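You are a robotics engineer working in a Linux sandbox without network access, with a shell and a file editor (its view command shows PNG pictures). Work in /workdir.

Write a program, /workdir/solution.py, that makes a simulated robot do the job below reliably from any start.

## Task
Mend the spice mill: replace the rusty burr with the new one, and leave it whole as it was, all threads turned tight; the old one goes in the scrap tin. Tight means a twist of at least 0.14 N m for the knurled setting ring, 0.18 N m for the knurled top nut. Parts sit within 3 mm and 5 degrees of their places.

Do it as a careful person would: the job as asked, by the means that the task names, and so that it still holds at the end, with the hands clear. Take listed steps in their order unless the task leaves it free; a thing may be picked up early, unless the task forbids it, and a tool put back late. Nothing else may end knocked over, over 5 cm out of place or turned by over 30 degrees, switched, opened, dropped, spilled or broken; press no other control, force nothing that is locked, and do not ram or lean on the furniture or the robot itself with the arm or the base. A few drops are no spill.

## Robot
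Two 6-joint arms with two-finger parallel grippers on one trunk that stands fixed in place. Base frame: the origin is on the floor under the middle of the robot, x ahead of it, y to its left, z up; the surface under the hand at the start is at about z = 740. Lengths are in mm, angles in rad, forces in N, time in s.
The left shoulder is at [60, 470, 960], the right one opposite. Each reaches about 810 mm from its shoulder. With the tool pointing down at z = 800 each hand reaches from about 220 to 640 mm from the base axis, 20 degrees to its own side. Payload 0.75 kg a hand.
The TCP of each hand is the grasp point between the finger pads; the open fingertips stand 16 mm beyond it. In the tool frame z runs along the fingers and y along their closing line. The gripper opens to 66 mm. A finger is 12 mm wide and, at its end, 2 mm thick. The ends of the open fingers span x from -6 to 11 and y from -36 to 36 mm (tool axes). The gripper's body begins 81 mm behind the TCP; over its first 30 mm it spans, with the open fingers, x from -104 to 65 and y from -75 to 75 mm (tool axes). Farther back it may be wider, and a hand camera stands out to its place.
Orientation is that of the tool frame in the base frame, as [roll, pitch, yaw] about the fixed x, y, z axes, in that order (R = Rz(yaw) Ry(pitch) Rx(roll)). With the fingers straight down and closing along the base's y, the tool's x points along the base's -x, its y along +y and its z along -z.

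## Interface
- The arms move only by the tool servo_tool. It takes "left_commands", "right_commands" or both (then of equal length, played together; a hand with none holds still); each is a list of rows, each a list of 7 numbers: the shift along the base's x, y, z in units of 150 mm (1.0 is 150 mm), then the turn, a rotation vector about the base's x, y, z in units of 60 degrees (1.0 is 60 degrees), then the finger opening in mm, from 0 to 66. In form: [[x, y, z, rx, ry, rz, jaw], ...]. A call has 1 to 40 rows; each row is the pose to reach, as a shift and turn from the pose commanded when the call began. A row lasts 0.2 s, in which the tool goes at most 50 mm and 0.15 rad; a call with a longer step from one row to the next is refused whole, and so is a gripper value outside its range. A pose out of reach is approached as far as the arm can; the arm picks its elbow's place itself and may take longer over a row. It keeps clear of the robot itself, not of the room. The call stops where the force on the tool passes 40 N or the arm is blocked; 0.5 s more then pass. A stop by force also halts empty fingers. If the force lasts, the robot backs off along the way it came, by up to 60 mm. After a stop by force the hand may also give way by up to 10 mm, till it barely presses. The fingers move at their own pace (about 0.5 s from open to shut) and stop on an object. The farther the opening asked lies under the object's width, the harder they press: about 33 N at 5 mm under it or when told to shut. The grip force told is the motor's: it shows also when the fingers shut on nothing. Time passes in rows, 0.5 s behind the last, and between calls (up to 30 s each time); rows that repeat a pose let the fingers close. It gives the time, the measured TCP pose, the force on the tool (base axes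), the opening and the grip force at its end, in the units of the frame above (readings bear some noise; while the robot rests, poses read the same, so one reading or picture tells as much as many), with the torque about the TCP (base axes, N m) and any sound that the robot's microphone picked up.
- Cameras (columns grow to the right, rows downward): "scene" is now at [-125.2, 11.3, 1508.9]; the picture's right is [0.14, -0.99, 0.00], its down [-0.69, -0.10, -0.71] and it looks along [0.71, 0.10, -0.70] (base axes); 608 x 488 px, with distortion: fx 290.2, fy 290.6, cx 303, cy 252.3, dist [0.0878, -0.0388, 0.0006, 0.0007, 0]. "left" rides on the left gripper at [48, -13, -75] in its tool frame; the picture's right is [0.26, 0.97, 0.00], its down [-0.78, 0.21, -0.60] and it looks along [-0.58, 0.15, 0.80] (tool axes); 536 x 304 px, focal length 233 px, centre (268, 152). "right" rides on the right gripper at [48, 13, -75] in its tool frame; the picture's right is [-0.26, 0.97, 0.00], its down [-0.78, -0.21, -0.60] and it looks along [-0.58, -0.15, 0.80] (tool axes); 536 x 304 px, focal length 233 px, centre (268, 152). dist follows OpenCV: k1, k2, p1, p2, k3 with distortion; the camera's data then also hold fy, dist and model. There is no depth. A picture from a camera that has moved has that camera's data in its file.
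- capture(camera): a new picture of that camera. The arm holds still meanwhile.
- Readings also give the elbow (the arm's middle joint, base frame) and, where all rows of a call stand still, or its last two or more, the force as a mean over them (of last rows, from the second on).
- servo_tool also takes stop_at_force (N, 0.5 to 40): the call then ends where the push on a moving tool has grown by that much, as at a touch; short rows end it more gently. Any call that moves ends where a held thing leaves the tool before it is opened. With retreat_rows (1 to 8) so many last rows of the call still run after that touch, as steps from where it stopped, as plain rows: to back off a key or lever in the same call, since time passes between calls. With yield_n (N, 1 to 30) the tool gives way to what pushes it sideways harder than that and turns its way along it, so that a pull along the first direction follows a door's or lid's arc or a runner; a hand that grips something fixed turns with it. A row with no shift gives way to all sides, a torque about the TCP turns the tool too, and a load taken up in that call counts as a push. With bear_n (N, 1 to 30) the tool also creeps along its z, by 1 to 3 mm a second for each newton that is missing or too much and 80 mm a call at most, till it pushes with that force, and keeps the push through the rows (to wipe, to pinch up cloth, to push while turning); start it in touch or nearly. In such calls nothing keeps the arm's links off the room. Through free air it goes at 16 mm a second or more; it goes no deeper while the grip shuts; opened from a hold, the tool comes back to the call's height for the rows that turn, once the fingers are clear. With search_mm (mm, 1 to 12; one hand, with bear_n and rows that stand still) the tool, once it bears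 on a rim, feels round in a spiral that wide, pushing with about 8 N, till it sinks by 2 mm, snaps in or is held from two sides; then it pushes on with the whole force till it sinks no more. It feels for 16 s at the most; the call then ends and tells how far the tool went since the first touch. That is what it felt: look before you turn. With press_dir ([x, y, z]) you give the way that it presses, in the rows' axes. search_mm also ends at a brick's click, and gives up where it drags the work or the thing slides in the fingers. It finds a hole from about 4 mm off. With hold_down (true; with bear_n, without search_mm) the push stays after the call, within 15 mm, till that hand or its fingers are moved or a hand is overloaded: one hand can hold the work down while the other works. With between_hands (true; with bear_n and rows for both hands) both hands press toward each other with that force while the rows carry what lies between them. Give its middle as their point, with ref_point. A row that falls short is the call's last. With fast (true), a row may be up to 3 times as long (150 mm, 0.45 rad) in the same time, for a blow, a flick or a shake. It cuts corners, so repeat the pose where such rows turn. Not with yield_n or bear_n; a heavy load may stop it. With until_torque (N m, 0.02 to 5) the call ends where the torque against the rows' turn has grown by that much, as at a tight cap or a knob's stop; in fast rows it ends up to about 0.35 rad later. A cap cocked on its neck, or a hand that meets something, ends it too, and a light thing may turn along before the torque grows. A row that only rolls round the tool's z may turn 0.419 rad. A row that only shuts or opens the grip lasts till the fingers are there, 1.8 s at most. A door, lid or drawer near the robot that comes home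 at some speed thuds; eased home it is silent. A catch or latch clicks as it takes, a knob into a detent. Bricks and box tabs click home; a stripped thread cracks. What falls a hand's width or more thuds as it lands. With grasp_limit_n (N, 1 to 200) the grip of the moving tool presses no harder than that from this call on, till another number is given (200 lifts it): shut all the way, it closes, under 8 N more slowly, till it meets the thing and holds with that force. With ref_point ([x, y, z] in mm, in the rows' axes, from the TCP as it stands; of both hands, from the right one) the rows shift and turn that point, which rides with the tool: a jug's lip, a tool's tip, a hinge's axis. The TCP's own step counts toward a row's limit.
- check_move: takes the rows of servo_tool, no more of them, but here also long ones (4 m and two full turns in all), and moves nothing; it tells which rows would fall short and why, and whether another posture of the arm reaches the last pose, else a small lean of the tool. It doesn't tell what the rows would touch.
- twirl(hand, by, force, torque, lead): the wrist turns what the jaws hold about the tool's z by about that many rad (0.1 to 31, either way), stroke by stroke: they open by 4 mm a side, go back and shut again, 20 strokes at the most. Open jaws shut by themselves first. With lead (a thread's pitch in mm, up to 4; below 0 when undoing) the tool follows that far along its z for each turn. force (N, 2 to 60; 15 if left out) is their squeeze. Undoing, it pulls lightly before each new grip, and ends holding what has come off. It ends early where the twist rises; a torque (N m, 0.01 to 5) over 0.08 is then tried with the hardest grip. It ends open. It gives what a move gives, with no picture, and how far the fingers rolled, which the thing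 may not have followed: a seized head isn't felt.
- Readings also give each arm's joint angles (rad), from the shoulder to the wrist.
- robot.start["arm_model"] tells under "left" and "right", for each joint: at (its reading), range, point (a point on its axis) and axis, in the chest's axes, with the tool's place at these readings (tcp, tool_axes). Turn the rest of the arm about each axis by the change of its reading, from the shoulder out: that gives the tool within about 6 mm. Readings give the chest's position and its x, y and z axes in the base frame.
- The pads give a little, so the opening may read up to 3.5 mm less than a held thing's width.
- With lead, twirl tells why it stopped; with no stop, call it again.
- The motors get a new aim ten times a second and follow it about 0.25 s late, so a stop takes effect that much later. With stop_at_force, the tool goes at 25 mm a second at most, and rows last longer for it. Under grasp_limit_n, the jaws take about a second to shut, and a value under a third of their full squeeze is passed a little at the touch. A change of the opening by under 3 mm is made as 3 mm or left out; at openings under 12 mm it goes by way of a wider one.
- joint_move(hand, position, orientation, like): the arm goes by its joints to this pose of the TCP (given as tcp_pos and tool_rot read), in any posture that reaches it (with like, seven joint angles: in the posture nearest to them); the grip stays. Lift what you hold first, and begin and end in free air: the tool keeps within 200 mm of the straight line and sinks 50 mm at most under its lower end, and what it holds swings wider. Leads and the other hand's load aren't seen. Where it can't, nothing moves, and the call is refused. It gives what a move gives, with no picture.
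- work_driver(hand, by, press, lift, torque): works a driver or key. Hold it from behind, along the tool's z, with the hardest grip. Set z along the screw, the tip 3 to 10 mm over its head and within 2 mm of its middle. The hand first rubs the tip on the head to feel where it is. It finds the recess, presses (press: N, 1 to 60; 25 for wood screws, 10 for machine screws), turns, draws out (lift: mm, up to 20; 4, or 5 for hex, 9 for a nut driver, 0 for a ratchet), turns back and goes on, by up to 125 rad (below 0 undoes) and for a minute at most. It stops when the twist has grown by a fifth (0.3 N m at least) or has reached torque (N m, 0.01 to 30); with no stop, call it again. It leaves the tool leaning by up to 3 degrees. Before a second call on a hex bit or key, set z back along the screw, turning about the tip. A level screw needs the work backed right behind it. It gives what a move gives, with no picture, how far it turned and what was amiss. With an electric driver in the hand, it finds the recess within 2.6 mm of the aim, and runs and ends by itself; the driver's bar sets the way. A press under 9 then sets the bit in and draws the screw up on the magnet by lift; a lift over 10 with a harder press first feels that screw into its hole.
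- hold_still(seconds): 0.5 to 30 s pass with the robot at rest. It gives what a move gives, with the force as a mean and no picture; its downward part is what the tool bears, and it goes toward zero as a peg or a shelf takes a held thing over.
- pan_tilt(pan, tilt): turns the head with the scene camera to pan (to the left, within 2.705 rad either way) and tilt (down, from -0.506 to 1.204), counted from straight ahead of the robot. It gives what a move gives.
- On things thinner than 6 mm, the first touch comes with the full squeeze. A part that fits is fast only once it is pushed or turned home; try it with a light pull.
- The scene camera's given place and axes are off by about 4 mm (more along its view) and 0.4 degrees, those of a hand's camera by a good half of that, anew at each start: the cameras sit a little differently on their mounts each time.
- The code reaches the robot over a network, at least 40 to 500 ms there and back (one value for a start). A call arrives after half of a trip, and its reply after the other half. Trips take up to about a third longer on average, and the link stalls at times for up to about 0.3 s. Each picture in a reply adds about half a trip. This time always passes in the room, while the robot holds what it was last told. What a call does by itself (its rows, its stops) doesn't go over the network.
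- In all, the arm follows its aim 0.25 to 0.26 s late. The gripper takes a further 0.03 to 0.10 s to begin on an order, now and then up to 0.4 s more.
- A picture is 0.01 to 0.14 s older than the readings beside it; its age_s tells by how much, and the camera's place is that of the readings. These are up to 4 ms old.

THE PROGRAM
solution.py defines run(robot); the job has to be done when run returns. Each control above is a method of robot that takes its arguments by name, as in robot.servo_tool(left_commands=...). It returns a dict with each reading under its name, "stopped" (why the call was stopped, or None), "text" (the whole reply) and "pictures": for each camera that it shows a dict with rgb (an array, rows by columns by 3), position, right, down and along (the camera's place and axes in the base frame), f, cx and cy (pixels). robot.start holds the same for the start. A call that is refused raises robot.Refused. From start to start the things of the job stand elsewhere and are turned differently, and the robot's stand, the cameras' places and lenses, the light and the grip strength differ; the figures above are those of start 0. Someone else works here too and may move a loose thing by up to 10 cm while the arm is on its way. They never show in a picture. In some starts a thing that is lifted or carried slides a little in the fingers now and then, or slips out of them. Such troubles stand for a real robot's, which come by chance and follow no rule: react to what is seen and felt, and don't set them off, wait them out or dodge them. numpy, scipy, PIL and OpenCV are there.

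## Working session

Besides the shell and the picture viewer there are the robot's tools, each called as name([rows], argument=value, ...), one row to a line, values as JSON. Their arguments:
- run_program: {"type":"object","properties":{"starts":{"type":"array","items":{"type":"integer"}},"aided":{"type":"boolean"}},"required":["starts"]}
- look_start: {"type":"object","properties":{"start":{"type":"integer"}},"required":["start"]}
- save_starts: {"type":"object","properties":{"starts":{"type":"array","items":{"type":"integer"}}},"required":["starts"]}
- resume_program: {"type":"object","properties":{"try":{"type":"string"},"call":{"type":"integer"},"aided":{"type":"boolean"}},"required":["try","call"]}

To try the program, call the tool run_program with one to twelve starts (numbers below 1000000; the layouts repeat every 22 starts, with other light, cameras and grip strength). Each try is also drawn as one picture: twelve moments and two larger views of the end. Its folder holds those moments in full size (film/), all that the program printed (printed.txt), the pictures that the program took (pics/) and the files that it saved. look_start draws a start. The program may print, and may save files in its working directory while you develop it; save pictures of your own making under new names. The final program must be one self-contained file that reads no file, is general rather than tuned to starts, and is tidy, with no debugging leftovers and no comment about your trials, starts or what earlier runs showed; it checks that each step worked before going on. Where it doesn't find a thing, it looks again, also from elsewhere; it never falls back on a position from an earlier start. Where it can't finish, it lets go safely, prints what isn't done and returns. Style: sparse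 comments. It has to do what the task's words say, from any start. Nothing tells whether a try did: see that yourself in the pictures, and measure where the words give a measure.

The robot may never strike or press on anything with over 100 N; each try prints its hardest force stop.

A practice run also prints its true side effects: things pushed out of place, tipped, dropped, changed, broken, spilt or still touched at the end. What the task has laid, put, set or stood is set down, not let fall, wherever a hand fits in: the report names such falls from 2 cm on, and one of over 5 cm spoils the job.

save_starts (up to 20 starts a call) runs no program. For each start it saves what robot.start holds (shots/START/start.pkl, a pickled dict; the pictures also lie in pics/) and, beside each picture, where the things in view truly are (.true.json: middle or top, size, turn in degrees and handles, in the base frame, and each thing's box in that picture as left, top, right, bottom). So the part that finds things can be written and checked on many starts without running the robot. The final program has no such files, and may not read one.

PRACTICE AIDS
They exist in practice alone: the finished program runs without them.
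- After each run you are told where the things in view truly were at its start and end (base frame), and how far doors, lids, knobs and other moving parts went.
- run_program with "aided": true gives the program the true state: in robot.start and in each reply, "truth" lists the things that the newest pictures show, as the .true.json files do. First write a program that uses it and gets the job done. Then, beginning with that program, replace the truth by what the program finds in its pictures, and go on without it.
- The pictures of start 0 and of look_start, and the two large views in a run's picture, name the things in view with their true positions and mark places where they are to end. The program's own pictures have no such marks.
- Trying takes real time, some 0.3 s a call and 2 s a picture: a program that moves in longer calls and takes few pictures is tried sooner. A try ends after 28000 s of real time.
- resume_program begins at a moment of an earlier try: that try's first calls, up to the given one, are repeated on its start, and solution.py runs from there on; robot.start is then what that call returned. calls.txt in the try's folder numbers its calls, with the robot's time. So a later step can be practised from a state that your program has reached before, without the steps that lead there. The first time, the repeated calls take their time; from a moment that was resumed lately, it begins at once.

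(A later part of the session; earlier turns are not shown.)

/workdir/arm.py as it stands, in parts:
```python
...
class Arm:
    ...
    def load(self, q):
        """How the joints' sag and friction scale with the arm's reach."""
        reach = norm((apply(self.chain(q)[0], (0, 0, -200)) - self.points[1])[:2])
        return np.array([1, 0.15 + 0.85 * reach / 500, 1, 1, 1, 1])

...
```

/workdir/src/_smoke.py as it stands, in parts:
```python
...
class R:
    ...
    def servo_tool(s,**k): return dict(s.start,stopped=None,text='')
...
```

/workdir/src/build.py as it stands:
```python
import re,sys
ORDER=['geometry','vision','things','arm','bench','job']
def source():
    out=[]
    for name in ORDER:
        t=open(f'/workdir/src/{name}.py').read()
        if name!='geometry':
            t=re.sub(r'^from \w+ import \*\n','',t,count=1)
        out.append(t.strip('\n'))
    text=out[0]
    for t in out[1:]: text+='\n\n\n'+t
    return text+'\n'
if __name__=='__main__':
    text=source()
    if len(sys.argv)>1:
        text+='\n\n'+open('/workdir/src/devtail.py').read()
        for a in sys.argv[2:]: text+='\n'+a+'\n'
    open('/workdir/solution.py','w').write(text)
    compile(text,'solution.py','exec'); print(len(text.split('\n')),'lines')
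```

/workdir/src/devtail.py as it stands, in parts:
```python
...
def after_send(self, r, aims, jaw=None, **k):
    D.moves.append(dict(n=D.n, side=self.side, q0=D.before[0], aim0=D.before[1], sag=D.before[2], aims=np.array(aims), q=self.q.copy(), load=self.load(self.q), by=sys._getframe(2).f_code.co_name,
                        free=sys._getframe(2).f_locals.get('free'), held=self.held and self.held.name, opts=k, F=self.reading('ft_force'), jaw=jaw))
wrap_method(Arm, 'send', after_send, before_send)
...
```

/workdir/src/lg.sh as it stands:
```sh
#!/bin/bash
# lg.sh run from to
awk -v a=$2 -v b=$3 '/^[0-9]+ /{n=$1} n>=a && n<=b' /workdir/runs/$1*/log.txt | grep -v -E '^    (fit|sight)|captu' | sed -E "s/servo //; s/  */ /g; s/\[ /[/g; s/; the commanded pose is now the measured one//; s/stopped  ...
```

```bash
cd /workdir; cut -c1-200 runs/021_start14/out.txt | tail -12; src/lg.sh 021_start14 1 1000 150 | tail -30
```

```text
    self.regrip(part, -STROKE)
    ~~~~~~~~~~~^^^^^^^^^^^^^^^
  File "solution.py", line 1000, in regrip
    self.shut_on(self.left, part, place, self.gripping(self.left, part, place, roll))
    ~~~~~~~~~~~~^^^^^^^^^^^^^^^^^^^^^^^^^^^^^^^^^^^^^^^^^^^^^^^^^^^^^^^^^^^^^^^^^^^^^
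  File "solution.py", line 1203, in outer
    r = inner(self, *a, **k)
  File "solution.py", line 937, in shut_on
    raise Trouble(f'the fingers did not get round the {part.name}')
<run_path>.Trouble: the fingers did not get round the setting ring
#172 333s ERROR <run_path>.Trouble: the fingers did not get round the setting ring
#172 333s end, wall 463
 * #147 291s spot crank [293.9 167.7 740.0] yaw -154.4
148 292.9 l 1 p [438.4 66.7 957.1] j6 1.15 F [3.9 -4.2 0.7] Tz 0.01 o 21.8
149 294.8 l 5 p [295.3 165.7 961.2] j6 1.16 F [1.6 -1.4 -0.7] Tz -0.04 o 21.8
150 297.2 l 8 p [295.7 164.9 779.1] j6 1.21 F [0.4 -0.2 0.4] Tz -0.02 o 21.8
 * #151 297s grip crank shift [-2.71 0.5 -0.94] turn [0.14 0.17 2.94] now [299.4 166.9 761.5] yaw -161.0 tilt 1.0 TRUE#151 [343.0, 183.0] foot 746.0 y
152 299.6 l 5 p [294.2 163.8 758. ] j6 1.27 F [0.1 1.2 6.6] Tz -0.01 o 21.8
153 301.0 l 2 p [295.7 163.1 759.6] j6 1.27 F [-1.6 2.3 0.5] Tz 0.0 o 40.6
154 302.2 l 2 p [295.9 161.2 799.6] j6 1.19 F [-0.6 1.4 -0.8] Tz 0.04 o 40.6
155 303.6 l 2 p [288.4 161.8 818.5] j6 1.23 F [1.6 -2.3 -0.5] Tz -0.06 o 65.6
 * #156 304s located crank [296.5 166.0 740.0] yaw -155.8 TRUE#156 [339.0, 185.0] foot 740.0 yaw -154.0 tilt 0
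 * #156 304s == step 5 take_off setting ring wall 429
== step 5
157 306.2 l 5 p [289. 161.5 959.6] j6 1.16 F [-1. -0.2 -1.3] Tz 0.02 o 65.6
158 308.0 l 5 p [427. 64. 971.6] j6 1.07 F [-2.7 1.9 -1.4] Tz 0.04 o 65.6
160 310.8 l 6 p [430. 63.7 972.2] j6 -1.16 F [-1. 1.3 -0.7] Tz 0.05 o 65.6
161 311.8 l 1 p [447.5 81.6 972.5] j6 -1.18 F [5.1 -4.2 1.3] Tz 0.01 o 65.6
 * #162 312s located mill [445.6 62.8 740.0] yaw -148.2 TRUE#162 [455.0, 67.0] foot 740.0 yaw -147.0 tilt 0
163 314.3 l 5 p [446.4 82.7 973.1] j6 -2.80 F [2.3 -1.9 0.2] Tz 0.03 o 65.6
164 316.2 l 2 p [442. 63.7 955.8] j6 -2.81 F [-3.6 3.7 -1.1] Tz -0.04 o 53.8
165 317.6 l 3 p [444.8 62.8 897.6] j6 -2.76 F [1.1 -0.8 0.6] Tz -0.06 o 53.8
166 319.7 l 2 p [445.1 62.8 896.8] j6 -2.75 F [0.5 -0.5 -0.1] Tz 0.06 o 34.9
 shut miss [0.51 -0.06 0.24]
167 323.5 l 15 p [446.4 65.4 898. ] j6 2.69 F [-3.1 3.1 1.2] Tz -0.06 o 34.2
168 325.0 l 2 p [446.7 65.6 898. ] j6 2.70 F [-1.2 1.6 0.3] Tz 0.03 o 53.4
169 328.8 l 15 p [447.8 65.2 901. ] j6 -2.69 F [1.6 -1.7 1.3] Tz 0.01 o 53.4
170 330.3 l 3 p [445.3 64.7 894.5] j6 -2.76 F [-3. 2.3 -1.2] Tz 0.05 o 53.4
171 331.7 l 3 p [447. 62.5 900.3] j6 -2.76 F [4.5 -4.8 -0.3] Tz -0.02 o 53.4
172 333.1 l 3 p [444.8 64.8 892.6] j6 -2.76 F [-2.7 5.1 -1. ] Tz 0.01 o 53.4
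 * #172 333s ERROR <run_path>.Trouble: the fingers did not get round the setting ring
 * #172 333s end, wall 463
```

```bash
cd /workdir/src; cat ../plot.py | head -40; python -c "import matplotlib; print(matplotlib.__version__)"; cat > _m2.py <<'E'
import pickle,glob,numpy as np
np.set_printoptions(precision=1,suppress=True,linewidth=200)
for run in sorted(glob.glob('/workdir/runs/022*14')+glob.glob('/workdir/runs/022*10')):
    M=pickle.load(open(run+'/moves.pkl','rb'))
    print(run)
    for m in M:
        if m['side']!='left' or m['n']<68 or m['n']>105: continue
        a=m['aims']; J=[0,1,2,4]
        print(m['n'],m['by'][:6].ljust(6),'aim0-q0',((m['aim0']-m['q0'])*1e3)[J],'first',((a[0]-m['q0'])*1e3)[J],'aim-q0',((a[-1]-m['q0'])*1e3)[J],'moved',((m['q']-m['q0'])*1e3)[J],'aim-q',((a[-1]-m['q'])*1e3)[J],'sag',(m['sag']*m['load']*1e3)[J][1:3])
E
python _m2.py
```

```text
import cv2,numpy as np
def scatter(x,y,title='',w=420,h=320,line=False):
    im=np.full((h,w,3),255,np.uint8); ys=[y] if np.ndim(y[0])==0 else y
    lo=np.array([np.min(x),min(np.nanmin(v) for v in ys)]); hi=np.array([np.max(x),max(np.nanmax(v) for v in ys)]); s=np.array([w-50,h-50])/np.maximum(hi-lo,1e-9)
    P=lambda a,b:(int(30+(a-lo[0])*s[0]),int(h-25-(b-lo[1])*s[1]))
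    cv2.line(im,P(lo[0],0),P(hi[0],0),(200,200,200)); cv2.line(im,P(0,lo[1]),P(0,hi[1]),(200,200,200))
    for v,c in zip(ys,[(200,0,0),(0,0,220),(0,150,0),(0,150,200),(150,0,150),(0,0,0)]):
        last=None
        for a,b in zip(x,v):
            if np.isnan(b): continue
            cv2.circle(im,P(a,b),2,c,-1)
            if line and last: cv2.line(im,last,P(a,b),c)
            last=P(a,b)
    cv2.putText(im,'%s x %.3g..%.3g y %.3g..%.3g'%(title,lo[0],hi[0],lo[1],hi[1]),(4,14),0,0.42,(0,0,0)); return im
/workdir/runs/022_start10
68 go     aim0-q0 [  3.1  -8.9 -24.3  12.6] first [  22.7   61.7 -115.5   90.1] aim-q0 [  39.7  138.9 -223.6  181.9] moved [  36.2  143.2 -191.4  167.3] aim-q [  3.5  -4.3 -32.2  14.7] sag [-24.1 -10. ]
69 go     aim0-q0 [  3.5  -4.3 -32.2  14.7] first [ -1.   -6.4  55.5 -69.1] aim-q0 [  -1.6    0.3  107.4 -135.9] moved [   0.9    6.8  121.6 -142.1] aim-q [ -2.5  -6.5 -14.2   6.2] sag [-22.4 -12.7]
70 settle aim0-q0 [ -2.5  -6.5 -14.2   6.2] first [  0.8 -42.8 -14.8  -5.2] aim-q0 [  0.8 -39.9 -14.8  -4.7] moved [ -0.1  -7.3   3.2 -11.4] aim-q [  0.9 -32.7 -18.    6.7] sag [-22.4 -14.8]
71 relax  aim0-q0 [  0.9 -32.7 -18.    6.7] first [  0.8 -21.5 -14.8   4.3] aim-q0 [  0.8 -21.5 -14.8   4.3] moved [-0.3 -0.   0.5 -4.9] aim-q [  1.1 -21.5 -15.2   9.1] sag [-21.5 -14.8]
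72 roll   aim0-q0 [  1.1 -21.5 -15.2   9.1] first [  1.1 -21.5 -15.2   9.1] aim-q0 [  1.1 -21.5 -15.2   9.1] moved [ 1.4 -0.3 -2.3  3.3] aim-q [ -0.3 -21.2 -13.    5.8] sag [-21.5 -14.8]
73 relax  aim0-q0 [ -0.3 -21.2 -13.    5.8] first [  0.8 -21.5 -14.8   4.3] aim-q0 [  0.8 -21.5 -14.8   4.3] moved [ 0.2  0.2 -0.3  0.1] aim-q [  0.7 -21.7 -14.5   4.2] sag [-21.5 -14.8]
74 roll   aim0-q0 [  0.7 -21.7 -14.5   4.2] first [  0.7 -21.7 -14.5   4.2] aim-q0 [  0.7 -21.7 -14.5   4.2] moved [-0.1  0.5 -1.6 -4. ] aim-q [  0.8 -22.2 -12.9   8.2] sag [-21.5 -14.8]
75 settle aim0-q0 [  0.8 -22.2 -12.9   8.2] first [  0.8 -21.5 -14.8  19.3] aim-q0 [  0.8 -21.5 -14.8  19.3] moved [-0.1  0.1 -0.9 10.9] aim-q [  0.9 -21.6 -13.9   8.3] sag [-21.5 -14.8]
76 relax  aim0-q0 [  0.9 -21.6 -13.9   8.3] first [  0.8 -21.5 -14.8   4.8] aim-q0 [  0.8 -21.5 -14.8   4.8] moved [ 0.1 -0.4  0.7 -1. ] aim-q [  0.7 -21.1 -15.5   5.8] sag [-21.5 -14.8]
77 roll   aim0-q0 [  0.7 -21.1 -15.5   5.8] first [  0.7 -21.1 -15.5   5.8] aim-q0 [  0.7 -21.1 -15.5   5.8] moved [-1.  -1.2  0.8 -0.7] aim-q [  1.7 -19.8 -16.3   6.5] sag [-21.5 -14.8]
78 relax  aim0-q0 [  1.7 -19.8 -16.3   6.5] first [  0.8 -21.5 -14.8   4.8] aim-q0 [  0.8 -21.5 -14.8   4.8] moved [ 0.3  0.2 -0.7 -0.1] aim-q [  0.6 -21.7 -14.    4.9] sag [-21.5 -14.8]
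79 roll   aim0-q0 [  0.6 -21.7 -14.    4.9] first [  0.6 -21.7 -14.    4.9] aim-q0 [  0.6 -21.7 -14.    4.9] moved [-0.2 -0.4  2.2 -8.6] aim-q [  0.8 -21.3 -16.3  13.5] sag [-21.5 -14.8]
80 settle aim0-q0 [  0.8 -21.3 -16.3  13.5] first [  0.8 -21.5 -14.8  17. ] aim-q0 [  0.8 -21.5 -14.8  17. ] moved [ 0.1  0.8 -1.9  6.2] aim-q [  0.7 -22.3 -12.9  10.8] sag [-21.5 -14.8]
81 relax  aim0-q0 [  0.7 -22.3 -12.9  10.8] first [  0.8 -21.5 -14.8   5.8] aim-q0 [  0.8 -21.5 -14.8   5.8] moved [-0.7 -0.4  1.  -0.4] aim-q [  1.6 -21.1 -15.8   6.2] sag [-21.5 -14.8]
82 roll   aim0-q0 [  1.6 -21.1 -15.8   6.2] first [  1.6 -21.1 -15.8   6.2] aim-q0 [  1.6 -21.1 -15.8   6.2] moved [ 1.2 -0.1 -2.5  2.9] aim-q [  0.3 -21.  -13.2   3.3] sag [-21.5 -14.8]
83 relax  aim0-q0 [  0.3 -21.  -13.2   3.3] first [  0.8 -21.5 -14.8   5.8] aim-q0 [  0.8 -21.5 -14.8   5.8] moved [-0.1  0.7 -1.2  0.9] aim-q [  0.9 -22.2 -13.6   4.9] sag [-21.5 -14.8]
84 roll   aim0-q0 [  0.9 -22.2 -13.6   4.9] first [  0.9 -22.2 -13.6   4.9] aim-q0 [  0.9 -22.2 -13.6   4.9] moved [ 0.2 -1.6  2.  -9.9] aim-q [  0.7 -20.6 -15.6  14.8] sag [-21.5 -14.8]
85 settle aim0-q0 [  0.7 -20.6 -15.6  14.8] first [ -8.2  -1.1 -14.8  21.5] aim-q0 [ -6.6  -6.7 -14.8  21.5] moved [-5.6  1.4  1.4  7.5] aim-q [ -1.   -8.1 -16.2  14. ] sag [-21.5 -14.8]
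86 relax  aim0-q0 [ -1.   -8.1 -16.2  14. ] first [  1.4 -21.6 -14.8   7.3] aim-q0 [  1.4 -21.6 -14.8   7.3] moved [ 0.4  0.2 -0.3  0.5] aim-q [  0.9 -21.8 -14.4   6.9] sag [-21.6 -14.8]
87 roll   aim0-q0 [  0.9 -21.8 -14.4   6.9] first [  0.9 -21.8 -14.4   6.9] aim-q0 [  0.9 -21.8 -14.4   6.9] moved [ 1.4 -1.5 -0.4  0.5] aim-q [ -0.5 -20.3 -14.    6.4] sag [-21.6 -14.8]
88 relax  aim0-q0 [ -0.5 -20.3 -14.    6.4] first [  1.4 -21.6 -14.8   7.3] aim-q0 [  1.4 -21.6 -14.8   7.3] moved [ 0.5  0.2 -0.6  0.2] aim-q [  0.9 -21.7 -14.1   7.1] sag [-21.6 -14.8]
89 roll   aim0-q0 [  0.9 -21.7 -14.1   7.1] first [  0.9 -21.7 -14.1   7.1] aim-q0 [  0.9 -21.7 -14.1   7.1] moved [-0.2  0.6  2.4 -3.6] aim-q [  1.1 -22.3 -16.5  10.8] sag [-21.6 -14.8]
90 settle aim0-q0 [  1.1 -22.3 -16.5  10.8] first [ 10.4 -41.9 -14.8  15.9] aim-q0 [  5.5 -38.1 -14.8  15.9] moved [ 2.6 -4.6 -0.6  7.7] aim-q [  2.8 -33.5 -14.1   8.2] sag [-21.5 -14.8]
91 settle aim0-q0 [  2.8 -33.5 -14.1   8.2] first [ -8.3 -21.1 -14.8  15.1] aim-q0 [ -5.4 -21.1 -14.8   9.2] moved [-3.2 -1.4  1.8  5.9] aim-q [ -2.2 -19.7 -16.5   3.3] sag [-21.1 -14.8]
92 settle aim0-q0 [ -2.2 -19.7 -16.5   3.3] first [  1.  -21.1 -14.8  -3.9] aim-q0 [  1.  -21.1 -14.8  -3.9] moved [ -0.7   1.2  -0.9 -14.1] aim-q [  1.7 -22.3 -13.9  10.1] sag [-21.1 -14.8]
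93 relax  aim0-q0 [  1.7 -22.3 -13.9  10.1] first [  1.  -21.1 -14.8   7.2] aim-q0 [  1.  -21.1 -14.8   7.2] moved [ 1.1 -0.7  1.3 -2.2] aim-q [ -0.1 -20.4 -16.    9.4] sag [-21.1 -14.8]
94 roll   aim0-q0 [ -0.1 -20.4 -16.    9.4] first [ -0.1 -20.4 -16.    9.4] aim-q0 [ -0.1 -20.4 -16.    9.4] moved [ 2.   1.1 -4.9  5.2] aim-q [ -2.1 -21.4 -11.1   4.2] sag [-21.1 -14.8]
95 relax  aim0-q0 [ -2.1 -21.4 -11.1   4.2] first [  1.  -21.1 -14.8   7.2] aim-q0 [  1.  -21.1 -14.8   7.2] moved [ 0.1  0.1 -0.1 -0.9] aim-q [  0.9 -21.2 -14.6   8.1] sag [-21.1 -14.8]
96 roll   aim0-q0 [  0.9 -21.2 -14.6   8.1] first [  0.9 -21.2 -14.6   8.1] aim-q0 [  0.9 -21.2 -14.6   8.1] moved [-0.1 -0.4  4.5 -5.3] aim-q [  1.  -20.7 -19.1  13.4] sag [-21.1 -14.8]
97 settle aim0-q0 [  1.  -20.7 -19.1  13.4] first [ -8.  -41.4 -14.8  18.8] aim-q0 [ -4.9 -35.1 -14.8  18.8] moved [-3.3 -4.5 -1.7 12.1] aim-q [ -1.6 -30.6 -13.1   6.7] sag [-21.1 -14.8]
98 settle aim0-q0 [ -1.6 -30.6 -13.1   6.7] first [  1.4   0.4 -14.8  -1.4] aim-q0 [  1.4  -1.1 -14.8   3.9] moved [-0.2  5.9  1.1 -6.8] aim-q [  1.5  -6.9 -15.9  10.6] sag [-20.  -14.8]
99 settle aim0-q0 [  1.5  -6.9 -15.9  10.6] first [  1.4 -20.2 -14.8  16.1] aim-q0 [  1.4 -20.2 -14.8  14.5] moved [-0.1  1.1  0.4  6.1] aim-q [  1.4 -21.3 -15.2   8.5] sag [-20.2 -14.8]
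100 relax  aim0-q0 [  1.4 -21.3 -15.2   8.5] first [  1.4 -20.2 -14.8   7.7] aim-q0 [  1.4 -20.2 -14.8   7.7] moved [ 0.5 -0.6  0.2 -2. ] aim-q [  0.9 -19.5 -15.    9.7] sag [-20.2 -14.8]
101 roll   aim0-q0 [  0.9 -19.5 -15.    9.7] first [  0.9 -19.5 -15.    9.7] aim-q0 [  0.9 -19.5 -15.    9.7] moved [ 0.9 -0.6 -1.7  2.9] aim-q [ -0.1 -18.9 -13.3   6.8] sag [-20.2 -14.8]
102 relax  aim0-q0 [ -0.1 -18.9 -13.3   6.8] first [  1.4 -20.2 -14.8   7.7] aim-q0 [  1.4 -20.2 -14.8   7.7] moved [ 0.2 -0.1  0.2 -1. ] aim-q [  1.2 -20.1 -15.    8.7] sag [-20.2 -14.8]
103 roll   aim0-q0 [  1.2 -20.1 -15.    8.7] first [  1.2 -20.1 -15.    8.7] aim-q0 [  1.2 -20.1 -15.    8.7] moved [-0.1  0.3 -1.   0. ] aim-q [  1.3 -20.3 -14.    8.6] sag [-20.2 -14.8]
104 settle aim0-q0 [  1.3 -20.3 -14.    8.6] first [  1.4 -20.2 -14.8  15.7] aim-q0 [  1.4 -20.2 -14.8  10.3] moved [-0.2 -0.4  5.  -3.6] aim-q [  1.5 -19.8 -19.7  13.9] sag [-20.2 -14.8]
105 settle aim0-q0 [  1.5 -19.8 -19.7  13.9] first [  1.4 -20.2 -32.4  19.7] aim-q0 [  1.4 -20.2 -32.4  19.7] moved [ 0.6  0.6 -1.8  5.8] aim-q [  0.8 -20.8 -30.7  13.9] sag [-20.2 -14.8]
/workdir/runs/022_start14
68 go     aim0-q0 [ -0.5 -31.7 -16.4  13.3] first [  19.3   95.1 -194.2  130.4] aim-q0 [  32.5  258.4 -482.1  315.9] moved [  31.3  252.4 -424.4  280.5] aim-q [  1.3   6.  -57.7  35.4] sag [-25.8 -14.1]
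69 go     aim0-q0 [  1.3   6.  -57.7  35.4] first [  -4.6  -86.8  152.2 -113. ] aim-q0 [  -6.6 -108.9  257.5 -199.1] moved [   0.4  -82.4  289.6 -217. ] aim-q [ -7.  -26.5 -32.2  18. ] sag [-21.  -18.1]
70 settle aim0-q0 [ -7.  -26.5 -32.2  18. ] first [  1.  -18.3 -37.1  11.5] aim-q0 [  1.  -18.3 -36.2   8.4] moved [  0.6  -2.5  12.2 -18.6] aim-q [  0.5 -15.8 -48.4  27. ] sag [-18.3 -22.1]
71 settle aim0-q0 [  0.5 -15.8 -48.4  27. ] first [ -8.  -40.4 -24.1  14.8] aim-q0 [ -7.7 -39.7 -24.1  14.8] moved [-2.3 -7.8  0.3 -2.1] aim-q [ -5.4 -31.9 -24.4  16.8] sag [-18.3 -24.1]
72 settle aim0-q0 [ -5.4 -31.9 -24.4  16.8] first [ -8.6 -17.9 -24.1  19. ] aim-q0 [ -6.3 -17.9 -24.1  19. ] moved [-0.5 -1.1  2.6  4.3] aim-q [ -5.8 -16.8 -26.7  14.7] sag [-17.9 -24.1]
73 relax  aim0-q0 [ -5.8 -16.8 -26.7  14.7] first [ -0.1 -17.9 -24.1   8.8] aim-q0 [ -0.1 -17.9 -24.1   8.8] moved [-1.1 -0.4  1.1 -0.2] aim-q [  1.  -17.5 -25.3   9. ] sag [-17.9 -24.1]
74 roll   aim0-q0 [  1.  -17.5 -25.3   9. ] first [  1.  -17.5 -25.3   9. ] aim-q0 [  1.  -17.5 -25.3   9. ] moved [-1.5  2.5 -6.2 -0.3] aim-q [  2.5 -20.  -19.1   9.3] sag [-17.9 -24.1]
75 relax  aim0-q0 [  2.5 -20.  -19.1   9.3] first [ -0.1 -17.9 -24.1   8.8] aim-q0 [ -0.1 -17.9 -24.1   8.8] moved [ 0.3 -0.6  0.7 -5.5] aim-q [ -0.4 -17.3 -24.9  14.3] sag [-17.9 -24.1]
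76 roll   aim0-q0 [ -0.4 -17.3 -24.9  14.3] first [ -0.4 -17.3 -24.9  14.3] aim-q0 [ -0.4 -17.3 -24.9  14.3] moved [-0.5  0.7 -6.   3.5] aim-q [  0.1 -18.1 -18.9  10.7] sag [-17.9 -24.1]
77 settle aim0-q0 [  0.1 -18.1 -18.9  10.7] first [  8.9   4.2 -24.1  24.9] aim-q0 [  4.5  -0.3 -24.1  24.9] moved [ 0.7  1.6  3.7 11.1] aim-q [  3.8  -2.  -27.8  13.8] sag [-17.9 -24.1]
78 relax  aim0-q0 [  3.8  -2.  -27.8  13.8] first [ -0.1 -17.6 -24.1   9.6] aim-q0 [ -0.1 -17.6 -24.1   9.6] moved [ 0.7 -2.6  5.4 -6.7] aim-q [ -0.8 -15.1 -29.5  16.2] sag [-17.6 -24.1]
79 roll   aim0-q0 [ -0.8 -15.1 -29.5  16.2] first [ -0.8 -15.1 -29.5  16.2] aim-q0 [ -0.8 -15.1 -29.5  16.2] moved [-2.8 -0.4 -1.   0.8] aim-q [  2.  -14.7 -28.5  15.5] sag [-17.6 -24.1]
80 relax  aim0-q0 [  2.  -14.7 -28.5  15.5] first [ -0.1 -17.6 -24.1   9.6] aim-q0 [ -0.1 -17.6 -24.1   9.6] moved [ -0.1  -0.9  16.3 -16.2] aim-q [ -0.1 -16.8 -40.5  25.8] sag [-17.6 -24.1]
81 roll   aim0-q0 [ -0.1 -16.8 -40.5  25.8] first [ -0.1 -16.8 -40.5  25.8] aim-q0 [ -0.1 -16.8 -40.5  25.8] moved [ -0.1   4.  -19.2  11.9] aim-q [  0.1 -20.7 -21.3  13.9] sag [-17.6 -24.1]
82 settle aim0-q0 [  0.1 -20.7 -21.3  13.9] first [  8.9 -39.7 -24.1  21. ] aim-q0 [  6.2 -35.9 -24.1  21. ] moved [ 2.  -9.9  5.6 11.3] aim-q [  4.2 -26.  -29.7   9.7] sag [-17.6 -24.1]
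83 settle aim0-q0 [  4.2 -26.  -29.7   9.7] first [ -0.1   6.3 -24.1   0.6] aim-q0 [ -0.1   2.8 -24.1   0.6] moved [  0.4  -1.1  15.3 -25.2] aim-q [ -0.5   3.9 -39.4  25.8] sag [-15.8 -24.1]
84 settle aim0-q0 [ -0.5   3.9 -39.4  25.8] first [  8.9  28.7 -93.4  68.5] aim-q0 [  4.1  28.7 -93.4  68.5] moved [  1.4  23.8 -39.1  41.8] aim-q [  2.7   4.9 -54.3  26.6] sag [-14.5 -24.1]
85 relax  aim0-q0 [  2.7   4.9 -54.3  26.6] first [ -0.4 -13.3 -26.1  13.1] aim-q0 [ -0.4 -13.3 -26.1  13.1] moved [ 0.7 -0.2  0.2 -1.8] aim-q [ -1.1 -13.1 -26.4  14.9] sag [-13.3 -26.1]
86 roll   aim0-q0 [ -1.1 -13.1 -26.4  14.9] first [ -1.1 -13.1 -26.4  14.9] aim-q0 [ -1.1 -13.1 -26.4  14.9] moved [-5.2 -1.3  0.1 -1.6] aim-q [  4.1 -11.8 -26.5  16.5] sag [-13.3 -26.1]
87 relax  aim0-q0 [  4.1 -11.8 -26.5  16.5] first [ -0.4 -13.3 -26.1  13.1] aim-q0 [ -0.4 -13.3 -26.1  13.1] moved [ 0.4  0.2  5.2 -6.1] aim-q [ -0.8 -13.5 -31.3  19.2] sag [-13.3 -26.1]
88 roll   aim0-q0 [ -0.8 -13.5 -31.3  19.2] first [ -0.8 -13.5 -31.3  19.2] aim-q0 [ -0.8 -13.5 -31.3  19.2] moved [-0.8  2.7 -8.2  6.8] aim-q [ -0.  -16.3 -23.1  12.5] sag [-13.3 -26.1]
89 settle aim0-q0 [ -0.  -16.3 -23.1  12.5] first [  8.6 -36.4 -26.1  21.1] aim-q0 [  7.2 -36.4 -26.1  17. ] moved [ 3.8 -5.3  0.2 -0.3] aim-q [  3.4 -31.1 -26.3  17.3] sag [-13.3 -26.1]
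90 settle aim0-q0 [  3.4 -31.1 -26.3  17.3] first [ -0.4 -36.2 -26.1  21.6] aim-q0 [ -0.4 -32.  -26.1  17.6] moved [ 0.9 -2.3  0.4  1.8] aim-q [ -1.4 -29.8 -26.5  15.8] sag [-14.1 -26.1]
91 relax  aim0-q0 [ -1.4 -29.8 -26.5  15.8] first [ -0.4 -14.3 -26.1  13.7] aim-q0 [ -0.4 -14.3 -26.1  13.7] moved [-0.8 -0.2  1.  -3.3] aim-q [  0.4 -14.1 -27.2  17. ] sag [-14.3 -26.1]
92 roll   aim0-q0 [  0.4 -14.1 -27.2  17. ] first [  0.4 -14.1 -27.2  17. ] aim-q0 [  0.4 -14.1 -27.2  17. ] moved [-2.5  1.8 -5.4  3. ] aim-q [  2.9 -15.9 -21.8  14. ] sag [-14.3 -26.1]
93 relax  aim0-q0 [  2.9 -15.9 -21.8  14. ] first [ -0.4 -14.3 -26.1  13.7] aim-q0 [ -0.4 -14.3 -26.1  13.7] moved [  0.1  -0.5  11.3 -14.8] aim-q [ -0.5 -13.8 -37.4  28.5] sag [-14.3 -26.1]
94 roll   aim0-q0 [ -0.5 -13.8 -37.4  28.5] first [ -0.5 -13.8 -37.4  28.5] aim-q0 [ -0.5 -13.8 -37.4  28.5] moved [ -0.    2.4 -21.1  17. ] aim-q [ -0.5 -16.2 -16.4  11.5] sag [-14.3 -26.1]
95 settle aim0-q0 [ -0.5 -16.2 -16.4  11.5] first [ -0.4 -14.3 -26.1  25.9] aim-q0 [ -0.4 -14.3 -26.1  25.9] moved [ -0.4   2.7 -17.2  27.6] aim-q [ -0.1 -17.   -8.9  -1.7] sag [-14.3 -26.1]
96 settle aim0-q0 [ -0.1 -17.   -8.9  -1.7] first [ -0.4   8.3 -26.1   3.7] aim-q0 [ -0.4   8.3 -26.1   5.7] moved [ 0.5 17.3 -0.8 -3. ] aim-q [ -0.9  -9.  -25.3   8.6] sag [-14.4 -26.1]
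97 settle aim0-q0 [ -0.9  -9.  -25.3   8.6] first [ -0.4 -40.7 -26.1   3.4] aim-q0 [ -0.4 -40.7 -26.1   9.1] moved [ -0.1 -15.8  11.3 -11.9] aim-q [ -0.3 -25.  -37.4  20.9] sag [-16.5 -26.1]
98 relax  aim0-q0 [ -0.3 -25.  -37.4  20.9] first [ -0.4 -14.7 -26.1  13.4] aim-q0 [ -0.4 -14.7 -26.1  13.4] moved [ 0.  -1.  -1.2  0.6] aim-q [ -0.4 -13.7 -25.   12.8] sag [-14.7 -26.1]
99 roll   aim0-q0 [ -0.4 -13.7 -25.   12.8] first [ -0.4 -13.7 -25.   12.8] aim-q0 [ -0.4 -13.7 -25.   12.8] moved [-1.6 -0.6 -0.1 -0.2] aim-q [  1.2 -13.1 -24.9  13. ] sag [-14.7 -26.1]
100 relax  aim0-q0 [  1.2 -13.1 -24.9  13. ] first [ -0.4 -14.7 -26.1  13.4] aim-q0 [ -0.4 -14.7 -26.1  13.4] moved [ 0.3  0.3  0.5 -0.6] aim-q [ -0.7 -15.  -26.6  14. ] sag [-14.7 -26.1]
101 roll   aim0-q0 [ -0.7 -15.  -26.6  14. ] first [ -0.7 -15.  -26.6  14. ] aim-q0 [ -0.7 -15.  -26.6  14. ] moved [ -0.3   7.5 -14.5   4.9] aim-q [ -0.4 -22.5 -12.1   9.1] sag [-14.7 -26.1]
102 settle aim0-q0 [ -0.4 -22.5 -12.1   9.1] first [ -0.4 -14.7 -26.1  26.1] aim-q0 [ -0.4 -14.7 -26.1  26.1] moved [ 0.1  0.6  0.1 14.7] aim-q [ -0.5 -15.3 -26.2  11.4] sag [-14.7 -26.1]
103 relax  aim0-q0 [ -0.5 -15.3 -26.2  11.4] first [ -0.4 -14.7 -26.1  12.4] aim-q0 [ -0.4 -14.7 -26.1  12.4] moved [ 1.1 -0.4 -0.2 -1. ] aim-q [ -1.5 -14.3 -26.   13.4] sag [-14.7 -26.1]
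104 roll   aim0-q0 [ -1.5 -14.3 -26.   13.4] first [ -1.5 -14.3 -26.   13.4] aim-q0 [ -1.5 -14.3 -26.   13.4] moved [-2.6  2.7 -7.2  5.3] aim-q [  1.1 -17.1 -18.8   8.1] sag [-14.7 -26.1]
105 relax  aim0-q0 [  1.1 -17.1 -18.8   8.1] first [ -0.4 -14.7 -26.1  12.4] aim-q0 [ -0.4 -14.7 -26.1  12.4] moved [-0.5  0.4 -3.   1.6] aim-q [  0.1 -15.1 -23.2  10.8] sag [-14.7 -26.1]Traceback (most recent call last):
  File "<string>", line 1, in <module>
    import matplotlib; print(matplotlib.__version__)
    ^^^^^^^^^^^^^^^^^
ModuleNotFoundError: No module named 'matplotlib'
```

```bash
cd /workdir; sed -n 76,84p runs/022_start14/calls.txt | cut -c1-200; cat > solution.py <<'E'
import numpy as np
np.set_printoptions(precision=3,suppress=True,linewidth=200)
def run(robot):
    r=robot.start; q0=np.array(r['left_joint angles']); p0=np.array(r['left_tcp_pos'])
    print(q0,p0)
    def show(t,r): print(t,r['time'],(np.array(r['left_tcp_pos'])-p0).round(1),((np.array(r['left_joint angles'])-q0)*1e3).round(0),r['left_ft_force'])
    for i in range(8): show('hold',robot.hold_still(seconds=0.5))
    for i in range(4): show('row',robot.servo_tool(left_commands=[[0,0,0,0,0,0,43.8]]))
    show('up',robot.servo_tool(left_commands=[[0,0,5/150,0,0,0,43.8]]))
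    for i in range(6): show('hold',robot.hold_still(seconds=0.5))
    show('dn',robot.servo_tool(left_commands=[[0,0,-5/150,0,0,0,43.8]]))
    for i in range(6): show('hold',robot.hold_still(seconds=0.5))
E
```

```text
76 153.1 s servo_tool
77 154.5 s servo_tool
78 156.5 s servo_tool
79 160.3 s servo_tool
80 161.5 s servo_tool
81 165.3 s servo_tool
82 166.7 s servo_tool
83 168.2 s servo_tool
84 169.6 s servo_tool
```

resume_program(try="022_start14", call=94)

```text
start 14: the program ran to its end; ended at 227 s after 26 calls; force stops 0; side effects: none; picture: runs/023_start14/film.png
truly, at the start (base frame, mm): spice mill body middle [455.0, 67.0, 826.0], turned -147.0 degrees; new burr middle [397.0, -139.0, 761.0], turned -56.0 degrees; mill hopper middle [455.0, 67.0, 850.0], turned -147.0 degrees; mill crank middle [489.0, 88.0, 907.0], turned -147.0 degrees; knurled setting ring middle [455.0, 67.0, 884.0], turned -147.0 degrees; knurled top nut middle [455.0, 67.0, 910.0], turned -147.0 degrees; rusty burr middle [455.0, 67.0, 827.0], turned -147.0 degrees; scrap tin top [617.0, -221.0, 744.0], turned -89.0 degrees; spare part tray middle [397.0, -139.0, 746.0], turned -56.0 degrees
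truly, at the end (base frame, mm): spice mill body middle [455.0, 67.0, 826.0], turned -147.0 degrees; new burr middle [402.0, -135.0, 761.0], turned -56.0 degrees; mill hopper middle [455.0, 67.0, 850.0], turned -147.0 degrees; mill crank middle [489.0, 89.0, 904.0], turned -146.0 degrees; knurled setting ring middle [455.0, 67.0, 884.0], turned -147.0 degrees; knurled top nut middle [455.0, 67.0, 914.0], turned 14.0 degrees; rusty burr middle [455.0, 67.0, 827.0], turned -147.0 degrees; scrap tin top [617.0, -221.0, 744.0], turned -89.0 degrees; spare part tray middle [398.0, -139.0, 746.0], turned -56.0 degrees; spice mill leaflet middle [759.0, 75.0, 873.0], turned -95.0 degrees; scrap tin middle [617.0, -221.0, 755.0], turned -89.0 degrees; small yellow t-shirt middle [562.0, 441.0, 774.0], its own corners (two of the hem, then the upper outer ends) [[562.0, 372.0, 742.0], [562.0, 429.0, 741.0], [656.0, 470.0, 741.0], [480.0, 382.0, 745.0]], the middle of its top edge [567.0, 532.0, 741.0], 21% lying open
[ 0.778  0.845  0.     0.691  0.028  1.602 -2.69 ] [457.6  70.2 925.4]
hold 195.8 [-0.2  0.2 -0.1] [ 0.  0.  0.  0.  0.  2. -1.] [0.5, 0.0, 0.2]
hold 197.1 [-0.3  0.2 -0.1] [ 0.  0.  0.  2.  0.  2. -1.] [0.4, 0.1, -0.4]
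hold 198.4 [-0.4  0.3 -0.2] [ 0.  0.  0.  2.  0.  4. -1.] [0.0, 0.7, 0.0]
hold 199.7 [-0.5  0.3 -0.2] [ 0.  0.  0.  2.  0.  4. -1.] [-0.1, -0.3, 0.4]
hold 201.0 [-0.5  0.3 -0.3] [ 0.  0.  0.  2.  0.  4. -1.] [-0.8, -0.1, 0.0]
hold 202.3 [-0.5  0.  -0.2] [ 0.  0.  0.  2.  0.  4. -1.] [-0.3, 0.5, -0.5]
hold 203.6 [-0.5  0.  -0.2] [ 0.  0.  0.  2.  0.  4. -1.] [0.1, 0.1, 0.5]
hold 204.9 [-0.5  0.  -0.2] [ 0.  0.  0.  2.  0.  4. -1.] [-1.1, 0.2, -0.2]
row 206.0 [-0.5  0.  -0.3] [ 0.  0.  0.  2.  0.  4. -1.] [0.2, -0.8, -0.1]
row 206.9 [-0.6  0.  -0.3] [ 0.  0.  0.  2.  0.  4. -1.] [-0.2, 0.4, -0.2]
row 208.0 [-0.6  0.  -0.3] [ 0.  0.  0.  2.  0.  4. -1.] [0.4, 0.2, -0.4]
row 209.0 [-0.6  0.  -0.3] [ 0.  0.  0.  2.  0.  4. -1.] [-0.1, -0.3, 0.1]
up 210.1 [-2.1  1.5 -0.2] [ 0.  0.  0.  0.  0. 14. -1.] [-3.4, 2.7, -1.9]
hold 211.4 [-2.   1.4  0. ] [ 0.  0.  0.  0.  0. 16. -1.] [-1.6, 3.3, -1.0]
hold 212.7 [-2.   1.3  0.2] [ 0.  0.  0. -2.  0. 14. -1.] [0.0, -0.5, -1.1]
hold 214.0 [-2.   1.3  0.3] [ 0.  0.  0. -2.  0. 14. -1.] [0.3, 0.8, -0.6]
hold 215.3 [-2.1  1.2  0.5] [ 0.  0.  0. -2.  0. 14. -1.] [0.4, 0.2, -0.1]
hold 216.7 [-2.1  1.1  0.6] [ 0.  0.  0. -2.  0. 14. -3.] [0.4, 1.0, 0.1]
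hold 218.0 [-2.1  1.1  0.7] [ 0.  0.  0. -2.  0. 14. -3.] [-0.2, 0.5, -0.5]
dn 219.2 [-0.6 -0.3 -0.2] [ 0.  0.  0.  4.  0.  2. -3.] [1.8, -2.0, 1.4]
hold 220.4 [-0.7 -0.3 -0.4] [ 2. -2.  0.  4.  0.  2. -3.] [1.5, -2.6, 0.7]
hold 221.7 [-0.8 -0.3 -0.5] [ 2. -2.  0.  4.  0.  2. -3.] [1.9, -2.4, 1.0]
hold 223.0 [-0.9 -0.2 -0.7] [ 2. -2.  0.  5.  0.  0. -3.] [1.6, -1.5, 0.1]
hold 224.3 [-1.  -0.1 -0.8] [ 2. -2.  0.  5.  0.  0. -3.] [3.1, -2.0, 1.1]
hold 225.6 [-1.1  0.  -0.9] [ 2. -2.  0.  5.  0.  0. -3.] [0.8, -2.0, 0.3]
hold 226.9 [-1.2  0.  -1. ] [ 2. -2.  0.  7.  0.  0. -3.] [1.6, -1.0, 1.4]
```

```bash
cd /workdir; sed -i "s/free=sys._getframe(2).f_locals.get('free'),/free=sys._getframe(2).f_locals.get('free'), qr=self.reading('joint angles')[JOINTS] * self.signs, read=self.read, t=self.link.last['time'], text=self.reply['text'],/" src/devtail.py; python src/build.py dev STOP=4 "RESUME='/workdir/runs/022_start14/snap_0061_step03.pkl'"
```

```text
1310 lines
```

resume_program(try="022_start14", call=61)

```text
start 14: the program ran to its end; ended at 272 s after 73 calls; force stops 0; side effects: none; picture: runs/024_start14/film.png
truly, at the start (base frame, mm): spice mill body middle [455.0, 67.0, 826.0], turned -147.0 degrees; new burr middle [397.0, -139.0, 761.0], turned -56.0 degrees; mill hopper middle [455.0, 67.0, 850.0], turned -147.0 degrees; mill crank middle [489.0, 88.0, 907.0], turned -147.0 degrees; knurled setting ring middle [455.0, 67.0, 884.0], turned -147.0 degrees; knurled top nut middle [455.0, 67.0, 910.0], turned -147.0 degrees; rusty burr middle [455.0, 67.0, 827.0], turned -147.0 degrees; scrap tin top [617.0, -221.0, 744.0], turned -89.0 degrees; spare part tray middle [397.0, -139.0, 746.0], turned -56.0 degrees
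truly, at the end (base frame, mm): spice mill body middle [455.0, 67.0, 826.0], turned -147.0 degrees; new burr middle [402.0, -135.0, 761.0], turned -56.0 degrees; mill hopper middle [455.0, 67.0, 850.0], turned -147.0 degrees; mill crank middle [490.0, 89.0, 903.0], turned -147.0 degrees; knurled setting ring middle [455.0, 67.0, 884.0], turned -147.0 degrees; knurled top nut middle [331.0, 234.0, 749.0], turned 35.0 degrees; rusty burr middle [455.0, 67.0, 827.0], turned -147.0 degrees; scrap tin top [617.0, -221.0, 744.0], turned -89.0 degrees; small yellow t-shirt middle [562.0, 441.0, 774.0], its own corners (two of the hem, then the upper outer ends) [[562.0, 372.0, 742.0], [562.0, 429.0, 741.0], [656.0, 470.0, 741.0], [480.0, 382.0, 745.0]], the middle of its top edge [567.0, 532.0, 741.0], 21% lying open; spare part tray middle [398.0, -139.0, 746.0], turned -56.0 degrees; scrap tin middle [617.0, -221.0, 755.0], turned -89.0 degrees
#134 271s end, wall 327
```

```bash
cd /workdir/src; cat > _m3.py <<'E'
import pickle,glob,numpy as np
np.set_printoptions(precision=0,suppress=True,linewidth=200)
M=pickle.load(open('/workdir/runs/024_start14/moves.pkl','rb'))
last=None
for m in M:
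    if m['side']!='left' or m['n']<66 or m['n']>102: continue
    a=m['aims']; J=[0,1,2,3,4]
    if last is not None: print(m['n'],m['by'][:6].ljust(6),'daim',((a[-1]-m['aim0'])*1e3)[J],'moved',((m['q']-m['q0'])*1e3)[J],'read moved',((m['qr']-last['qr'])*1e3)[J],'aim-q',((a[-1]-m['q'])*1e3)[J],'q-qr',((m['q']-m['qr'])*1e3)[J],'F',m['F'],'%.1f'%(m['t']-last['t']))
    last=m
print(last['qr']*1e3); print(M[12]['text'])
E
python _m3.py
```

```text
68 go     daim [  33.  269. -455.   -4.  306.] moved [  33.  255. -417.   -3.  286.] read moved [  33.  255. -417.   -4.  286.] aim-q [  0.   2. -56.   5.  34.] q-qr [ 1.  0. -1.  1. -1.] F [ 1. -2.  0.] 2.2
69 go     daim [  -8. -120.  323.    0. -238.] moved [  -2.  -90.  292.    1. -213.] read moved [  -1.  -89.  291.    0. -215.] aim-q [ -5. -29. -25.   4.   9.] q-qr [-1. -0. -0.  2.  1.] F [ 4. -5.  1.] 1.2
70 settle daim [ 6.  9.  3. -8. -6.] moved [ -0.  -5.  17.  -7. -20.] read moved [  0.  -5.  18.  -7. -19.] aim-q [  1. -14. -40.   4.  23.] q-qr [-1. -1. -1.  1.  0.] F [ 3. -2.  1.] 1.5
71 settle daim [ -0. -24.  17.   4. -16.] moved [  0.  -7.   2.   3. -11.] read moved [  0.  -7.   1.   4. -10.] aim-q [  1. -31. -24.   6.  18.] q-qr [-1. -1.  0. -0. -1.] F [ 5. -4. -0.] 1.4
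72 settle daim [ 0. 30.  2.  0.  0.] moved [ 0. -0.  5.  5.  3.] read moved [0. 0. 6. 5. 3.] aim-q [  1.  -1. -27.   0.  16.] q-qr [-1. -1. -1.  0. -1.] F [ 1. -1.  1.] 1.5
73 relax  daim [  0. -17.   5.   1.  -9.] moved [-1. -1.  2. -2.  3.] read moved [ 0. -2.  1. -2.  2.] aim-q [  2. -17. -25.   4.   4.] q-qr [-2.  0.  0. -0.  0.] F [-1.  1.  1.] 1.4
74 roll   daim [0. 0. 0. 0. 0.] moved [-2.  2. -4.  2.  2.] read moved [-4.  2. -3.  0.  2.] aim-q [  4. -18. -20.   2.   2.] q-qr [ 0. -0. -1.  2. -0.] F [-3.  3.  2.] 3.8
75 relax  daim [-3.  1. -2. -0.  5.] moved [-0. -1.  3. -0. -9.] read moved [ 0.  0.  2.  2. -9.] aim-q [  1. -17. -25.   2.  17.] q-qr [ 0. -1. -0. -1. -0.] F [ 3. -2. -0.] 1.4
76 roll   daim [0. 0. 0. 0. 0.] moved [ 1.  7.  0. -2.  6.] read moved [ 0.  7.  0. -3.  5.] aim-q [  1. -24. -25.   4.  11.] q-qr [ 1. -1. -0.  0.  0.] F [ 0. -1.  0.] 4.1
77 settle daim [ -4. -18.   3.   4.   1.] moved [ -0. -10.  -0.   2.   4.] read moved [  0. -11.   0.   3.   4.] aim-q [ -3. -31. -22.   6.   9.] q-qr [ 1. -0. -0. -1. -0.] F [ 3. -3.  1.] 1.5
78 relax  daim [ 4. 14. -0. -4. -2.] moved [  1.  -6.  11.  -1. -15.] read moved [  2.  -5.  12.   0. -14.] aim-q [  0. -12. -34.   3.  22.] q-qr [-0. -1. -1. -1. -1.] F [ 4. -3.  4.] 2.0
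79 roll   daim [0. 0. 0. 0. 0.] moved [-2.  2. -7.  2.  7.] read moved [-2.  2. -7.  0.  5.] aim-q [  2. -14. -27.   1.  16.] q-qr [ 0. -1. -1.  1.  0.] F [ 1. -2.  4.] 3.8
80 relax  daim [-1. -3.  4.  2. -9.] moved [  1.  -6.  13.  -1. -15.] read moved [  0.  -7.  12.   0. -14.] aim-q [  0. -11. -35.   3.  22.] q-qr [ 1.  0. -0.  1. -1.] F [ 2. -1.  1.] 1.5
81 roll   daim [0. 0. 0. 0. 0.] moved [ -0.   6. -15.  -2.   8.] read moved [  0.   7. -16.  -2.   7.] aim-q [  1. -17. -20.   5.  14.] q-qr [ 0. -1.  1.  1.  0.] F [ 4. -3.  1.] 3.8
82 settle daim [  5.  43. -60.   2.  49.] moved [  5.  27. -38.   1.  42.] read moved [  5.  26. -36.   0.  43.] aim-q [  0.  -2. -42.   6.  20.] q-qr [ 0.  0. -1.  2. -1.] F [-4.  3. -1.] 1.4
83 settle daim [ -1. -35.  18. -12.  -6.] moved [ -0. -11.   7.  -8.  -6.] read moved [  0. -11.   7.  -7.  -5.] aim-q [ -0. -26. -31.   2.  20.] q-qr [ 0.  1. -1.  1. -2.] F [ 4. -5.  1.] 1.4
84 settle daim [-8. 11.  7. 13. -3.] moved [-4.  0.  0. 11.  3.] read moved [-3.  0.  0. 13.  2.] aim-q [ -4. -15. -24.   4.  14.] q-qr [-1.  1. -1. -1. -1.] F [-0.  0. -1.] 1.5
85 relax  daim [ 4.  0.  0. -1. -2.] moved [-0. -0.  1. -0. -1.] read moved [ 0.  0.  1. -2. -2.] aim-q [ -0. -15. -25.   3.  12.] q-qr [-1.  1. -1.  0.  1.] F [1. 0. 3.] 1.9
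86 roll   daim [0. 0. 0. 0. 0.] moved [-3. -2.  1.  3.  0.] read moved [-4. -1. -1.  3.  0.] aim-q [  3. -13. -25.   0.  12.] q-qr [ 0. -0.  0.  0.  1.] F [-2.  0.  0.] 3.8
87 relax  daim [-3. -2.  1.  3. -0.] moved [  0.   0.   0.   1. -10.] read moved [  0.   0.   1.   0. -10.] aim-q [ -0. -15. -24.   2.  21.] q-qr [ 0. -0. -1.  1.  1.] F [ 2. -2.  1.] 1.5
88 roll   daim [0. 0. 0. 0. 0.] moved [ 0.  2.  0. -2.  3.] read moved [0. 1. 0. 0. 3.] aim-q [ -0. -18. -25.   4.  18.] q-qr [ 0.  1. -0. -0.  1.] F [ 3. -2.  1.] 3.8
89 settle daim [0. 2. 1. 5. 1.] moved [ 0.  1.  0.  6. 11.] read moved [ 0.  2.  0.  6. 11.] aim-q [ -1. -17. -24.   2.   8.] q-qr [ 1.  0. -0. -0.  1.] F [-3.  3. -1.] 1.4
90 settle daim [ 0.  1.  0.  0. -6.] moved [-0. -1. -0.  0. -6.] read moved [ 0.  0. -1.  1. -4.] aim-q [ -0. -15. -24.   2.   8.] q-qr [ 0. -1.  0. -1. -0.] F [-1.  1.  0.] 1.4
91 relax  daim [-0. -1. -0.  0.  2.] moved [-1. -0. -1. -2. -0.] read moved [ 0.  0. -2. -3.  0.] aim-q [  0. -15. -23.   4.  10.] q-qr [-0. -1.  1.  0. -1.] F [-2.  2. -0.] 2.0
92 roll   daim [0. 0. 0. 0. 0.] moved [-2.  2. -6.  3.  5.] read moved [-1.  2. -4.  3.  4.] aim-q [  3. -17. -18.   1.   6.] q-qr [-1. -1. -0.  0. -0.] F [-2.  2.  3.] 3.8
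93 relax  daim [-3.  2. -7.  1.  4.] moved [ 1.  1. -1. -0. -8.] read moved [ 0.  0.  0.  0. -9.] aim-q [ -1. -16. -23.   3.  18.] q-qr [-0.  0. -1. -0.  1.] F [ 1. -0.  0.] 1.6
94 roll   daim [0. 0. 0. 0. 0.] moved [ -1.   3. -17.   0.  20.] read moved [  0.   3. -19.  -1.  23.] aim-q [ -1. -19.  -6.   3.  -2.] q-qr [-1.  0.  1.  1. -2.] F [-2.  2. -0.] 3.8
95 settle daim [  9.  23. -18. -11.  19.] moved [ 5. 15. -2. -9. 11.] read moved [ 3. 16. -3. -7.  8.] aim-q [  4. -11. -22.   1.   6.] q-qr [ 1. -1.  2. -1.  0.] F [-3.  3.  0.] 1.4
96 settle daim [ -4. -31.  -2.  -0.  -3.] moved [-1. -4. -2. -5. -7.] read moved [ 0. -4. -2. -7. -7.] aim-q [  0. -38. -22.   6.  10.] q-qr [ 0. -1.  1.  1.  1.] F [ 2. -2. -1.] 1.4
97 settle daim [-1. -0. -2.  5.  7.] moved [ -0. -10.   3.   7.  -0.] read moved [  0. -12.   5.   7.  -1.] aim-q [ -0. -28. -28.   4.  17.] q-qr [ 0.  2. -0.  1.  1.] F [ 4. -5.  0.] 1.5
98 relax  daim [-0. 11.  3. -0. -6.] moved [-0. -0. -0. -2.  0.] read moved [ 0.  2. -2.  0.  1.] aim-q [ -0. -17. -24.   6.  10.] q-qr [-0. -1.  1. -1.  0.] F [-3.  2. -0.] 1.9
99 roll   daim [0. 0. 0. 0. 0.] moved [-1. -3.  4.  4. -5.] read moved [-2. -4.  6.  3. -5.] aim-q [  1. -14. -28.   2.  16.] q-qr [ 1.  0. -0. -1.  0.] F [-1.  1.  1.] 3.8
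100 relax  daim [-2. -4.  4.  1. -5.] moved [-0.  0. -1.  1. -2.] read moved [ 0.  0.  0.  0. -2.] aim-q [ -0. -18. -23.   3.  12.] q-qr [ 1.  0. -1.  0.  0.] F [ 0.  0. -1.] 1.4
101 roll   daim [0. 0. 0. 0. 0.] moved [-0.  6. -9. -1.  2.] read moved [  0.   7. -11.  -2.   2.] aim-q [  0. -24. -14.   4.  10.] q-qr [ 0. -0.  1.  1.  1.] F [ 2. -2.  1.] 3.9
102 settle daim [  6.  24. -10.  -4.  15.] moved [ 1. 12. -3. -3. 17.] read moved [ 0. 13. -3. -1. 18.] aim-q [  5. -12. -22.   2.   8.] q-qr [ 1. -1.  1. -1. -0.] F [-0. -0.  1.] 1.4
[  778.   866.   667.    30.  1634. -2761.]
time: 153.9
left_tcp_pos: [456.0, 70.9, 917.2]
left_tool_rot: [3.122, 0.014, -0.328]
left_ft_force: [0.4, -1.0, 0.1]
left_torque: [-0.01, -0.02, 0.01]
left_opening: 43.5
left_finger_force: 0.1
left_joint angles: [0.78, 0.84, 0.0, 0.73, 0.023, 1.576, -2.69]
left_elbow: [247.0, 285.1, 1115.9]
right_tcp_pos: [341.2, -382.4, 1046.2]
right_tool_rot: [3.136, 0.028, -2.905]
right_ft_force: [0.1, -0.6, -0.1]
right_torque: [0.0, 0.0, -0.02]
right_opening: 65.9
right_finger_force: 0.0
right_joint angles: [0.298, -0.23, 0.0, 1.868, 0.003, 1.477, 0.061]
right_elbow: [50.2, -473.1, 1266.0]
left joints allow a turn about the tool's z of: [0.349, -5.76]
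chest position: [-0.0, 0.0, 960.0]
chest axes: [[1.0, 0.0, 0.0], [0.0, 1.0, 0.0], [0.0, 0.0, 1.0]]
head pan, tilt: [-0.061, 0.909]
```

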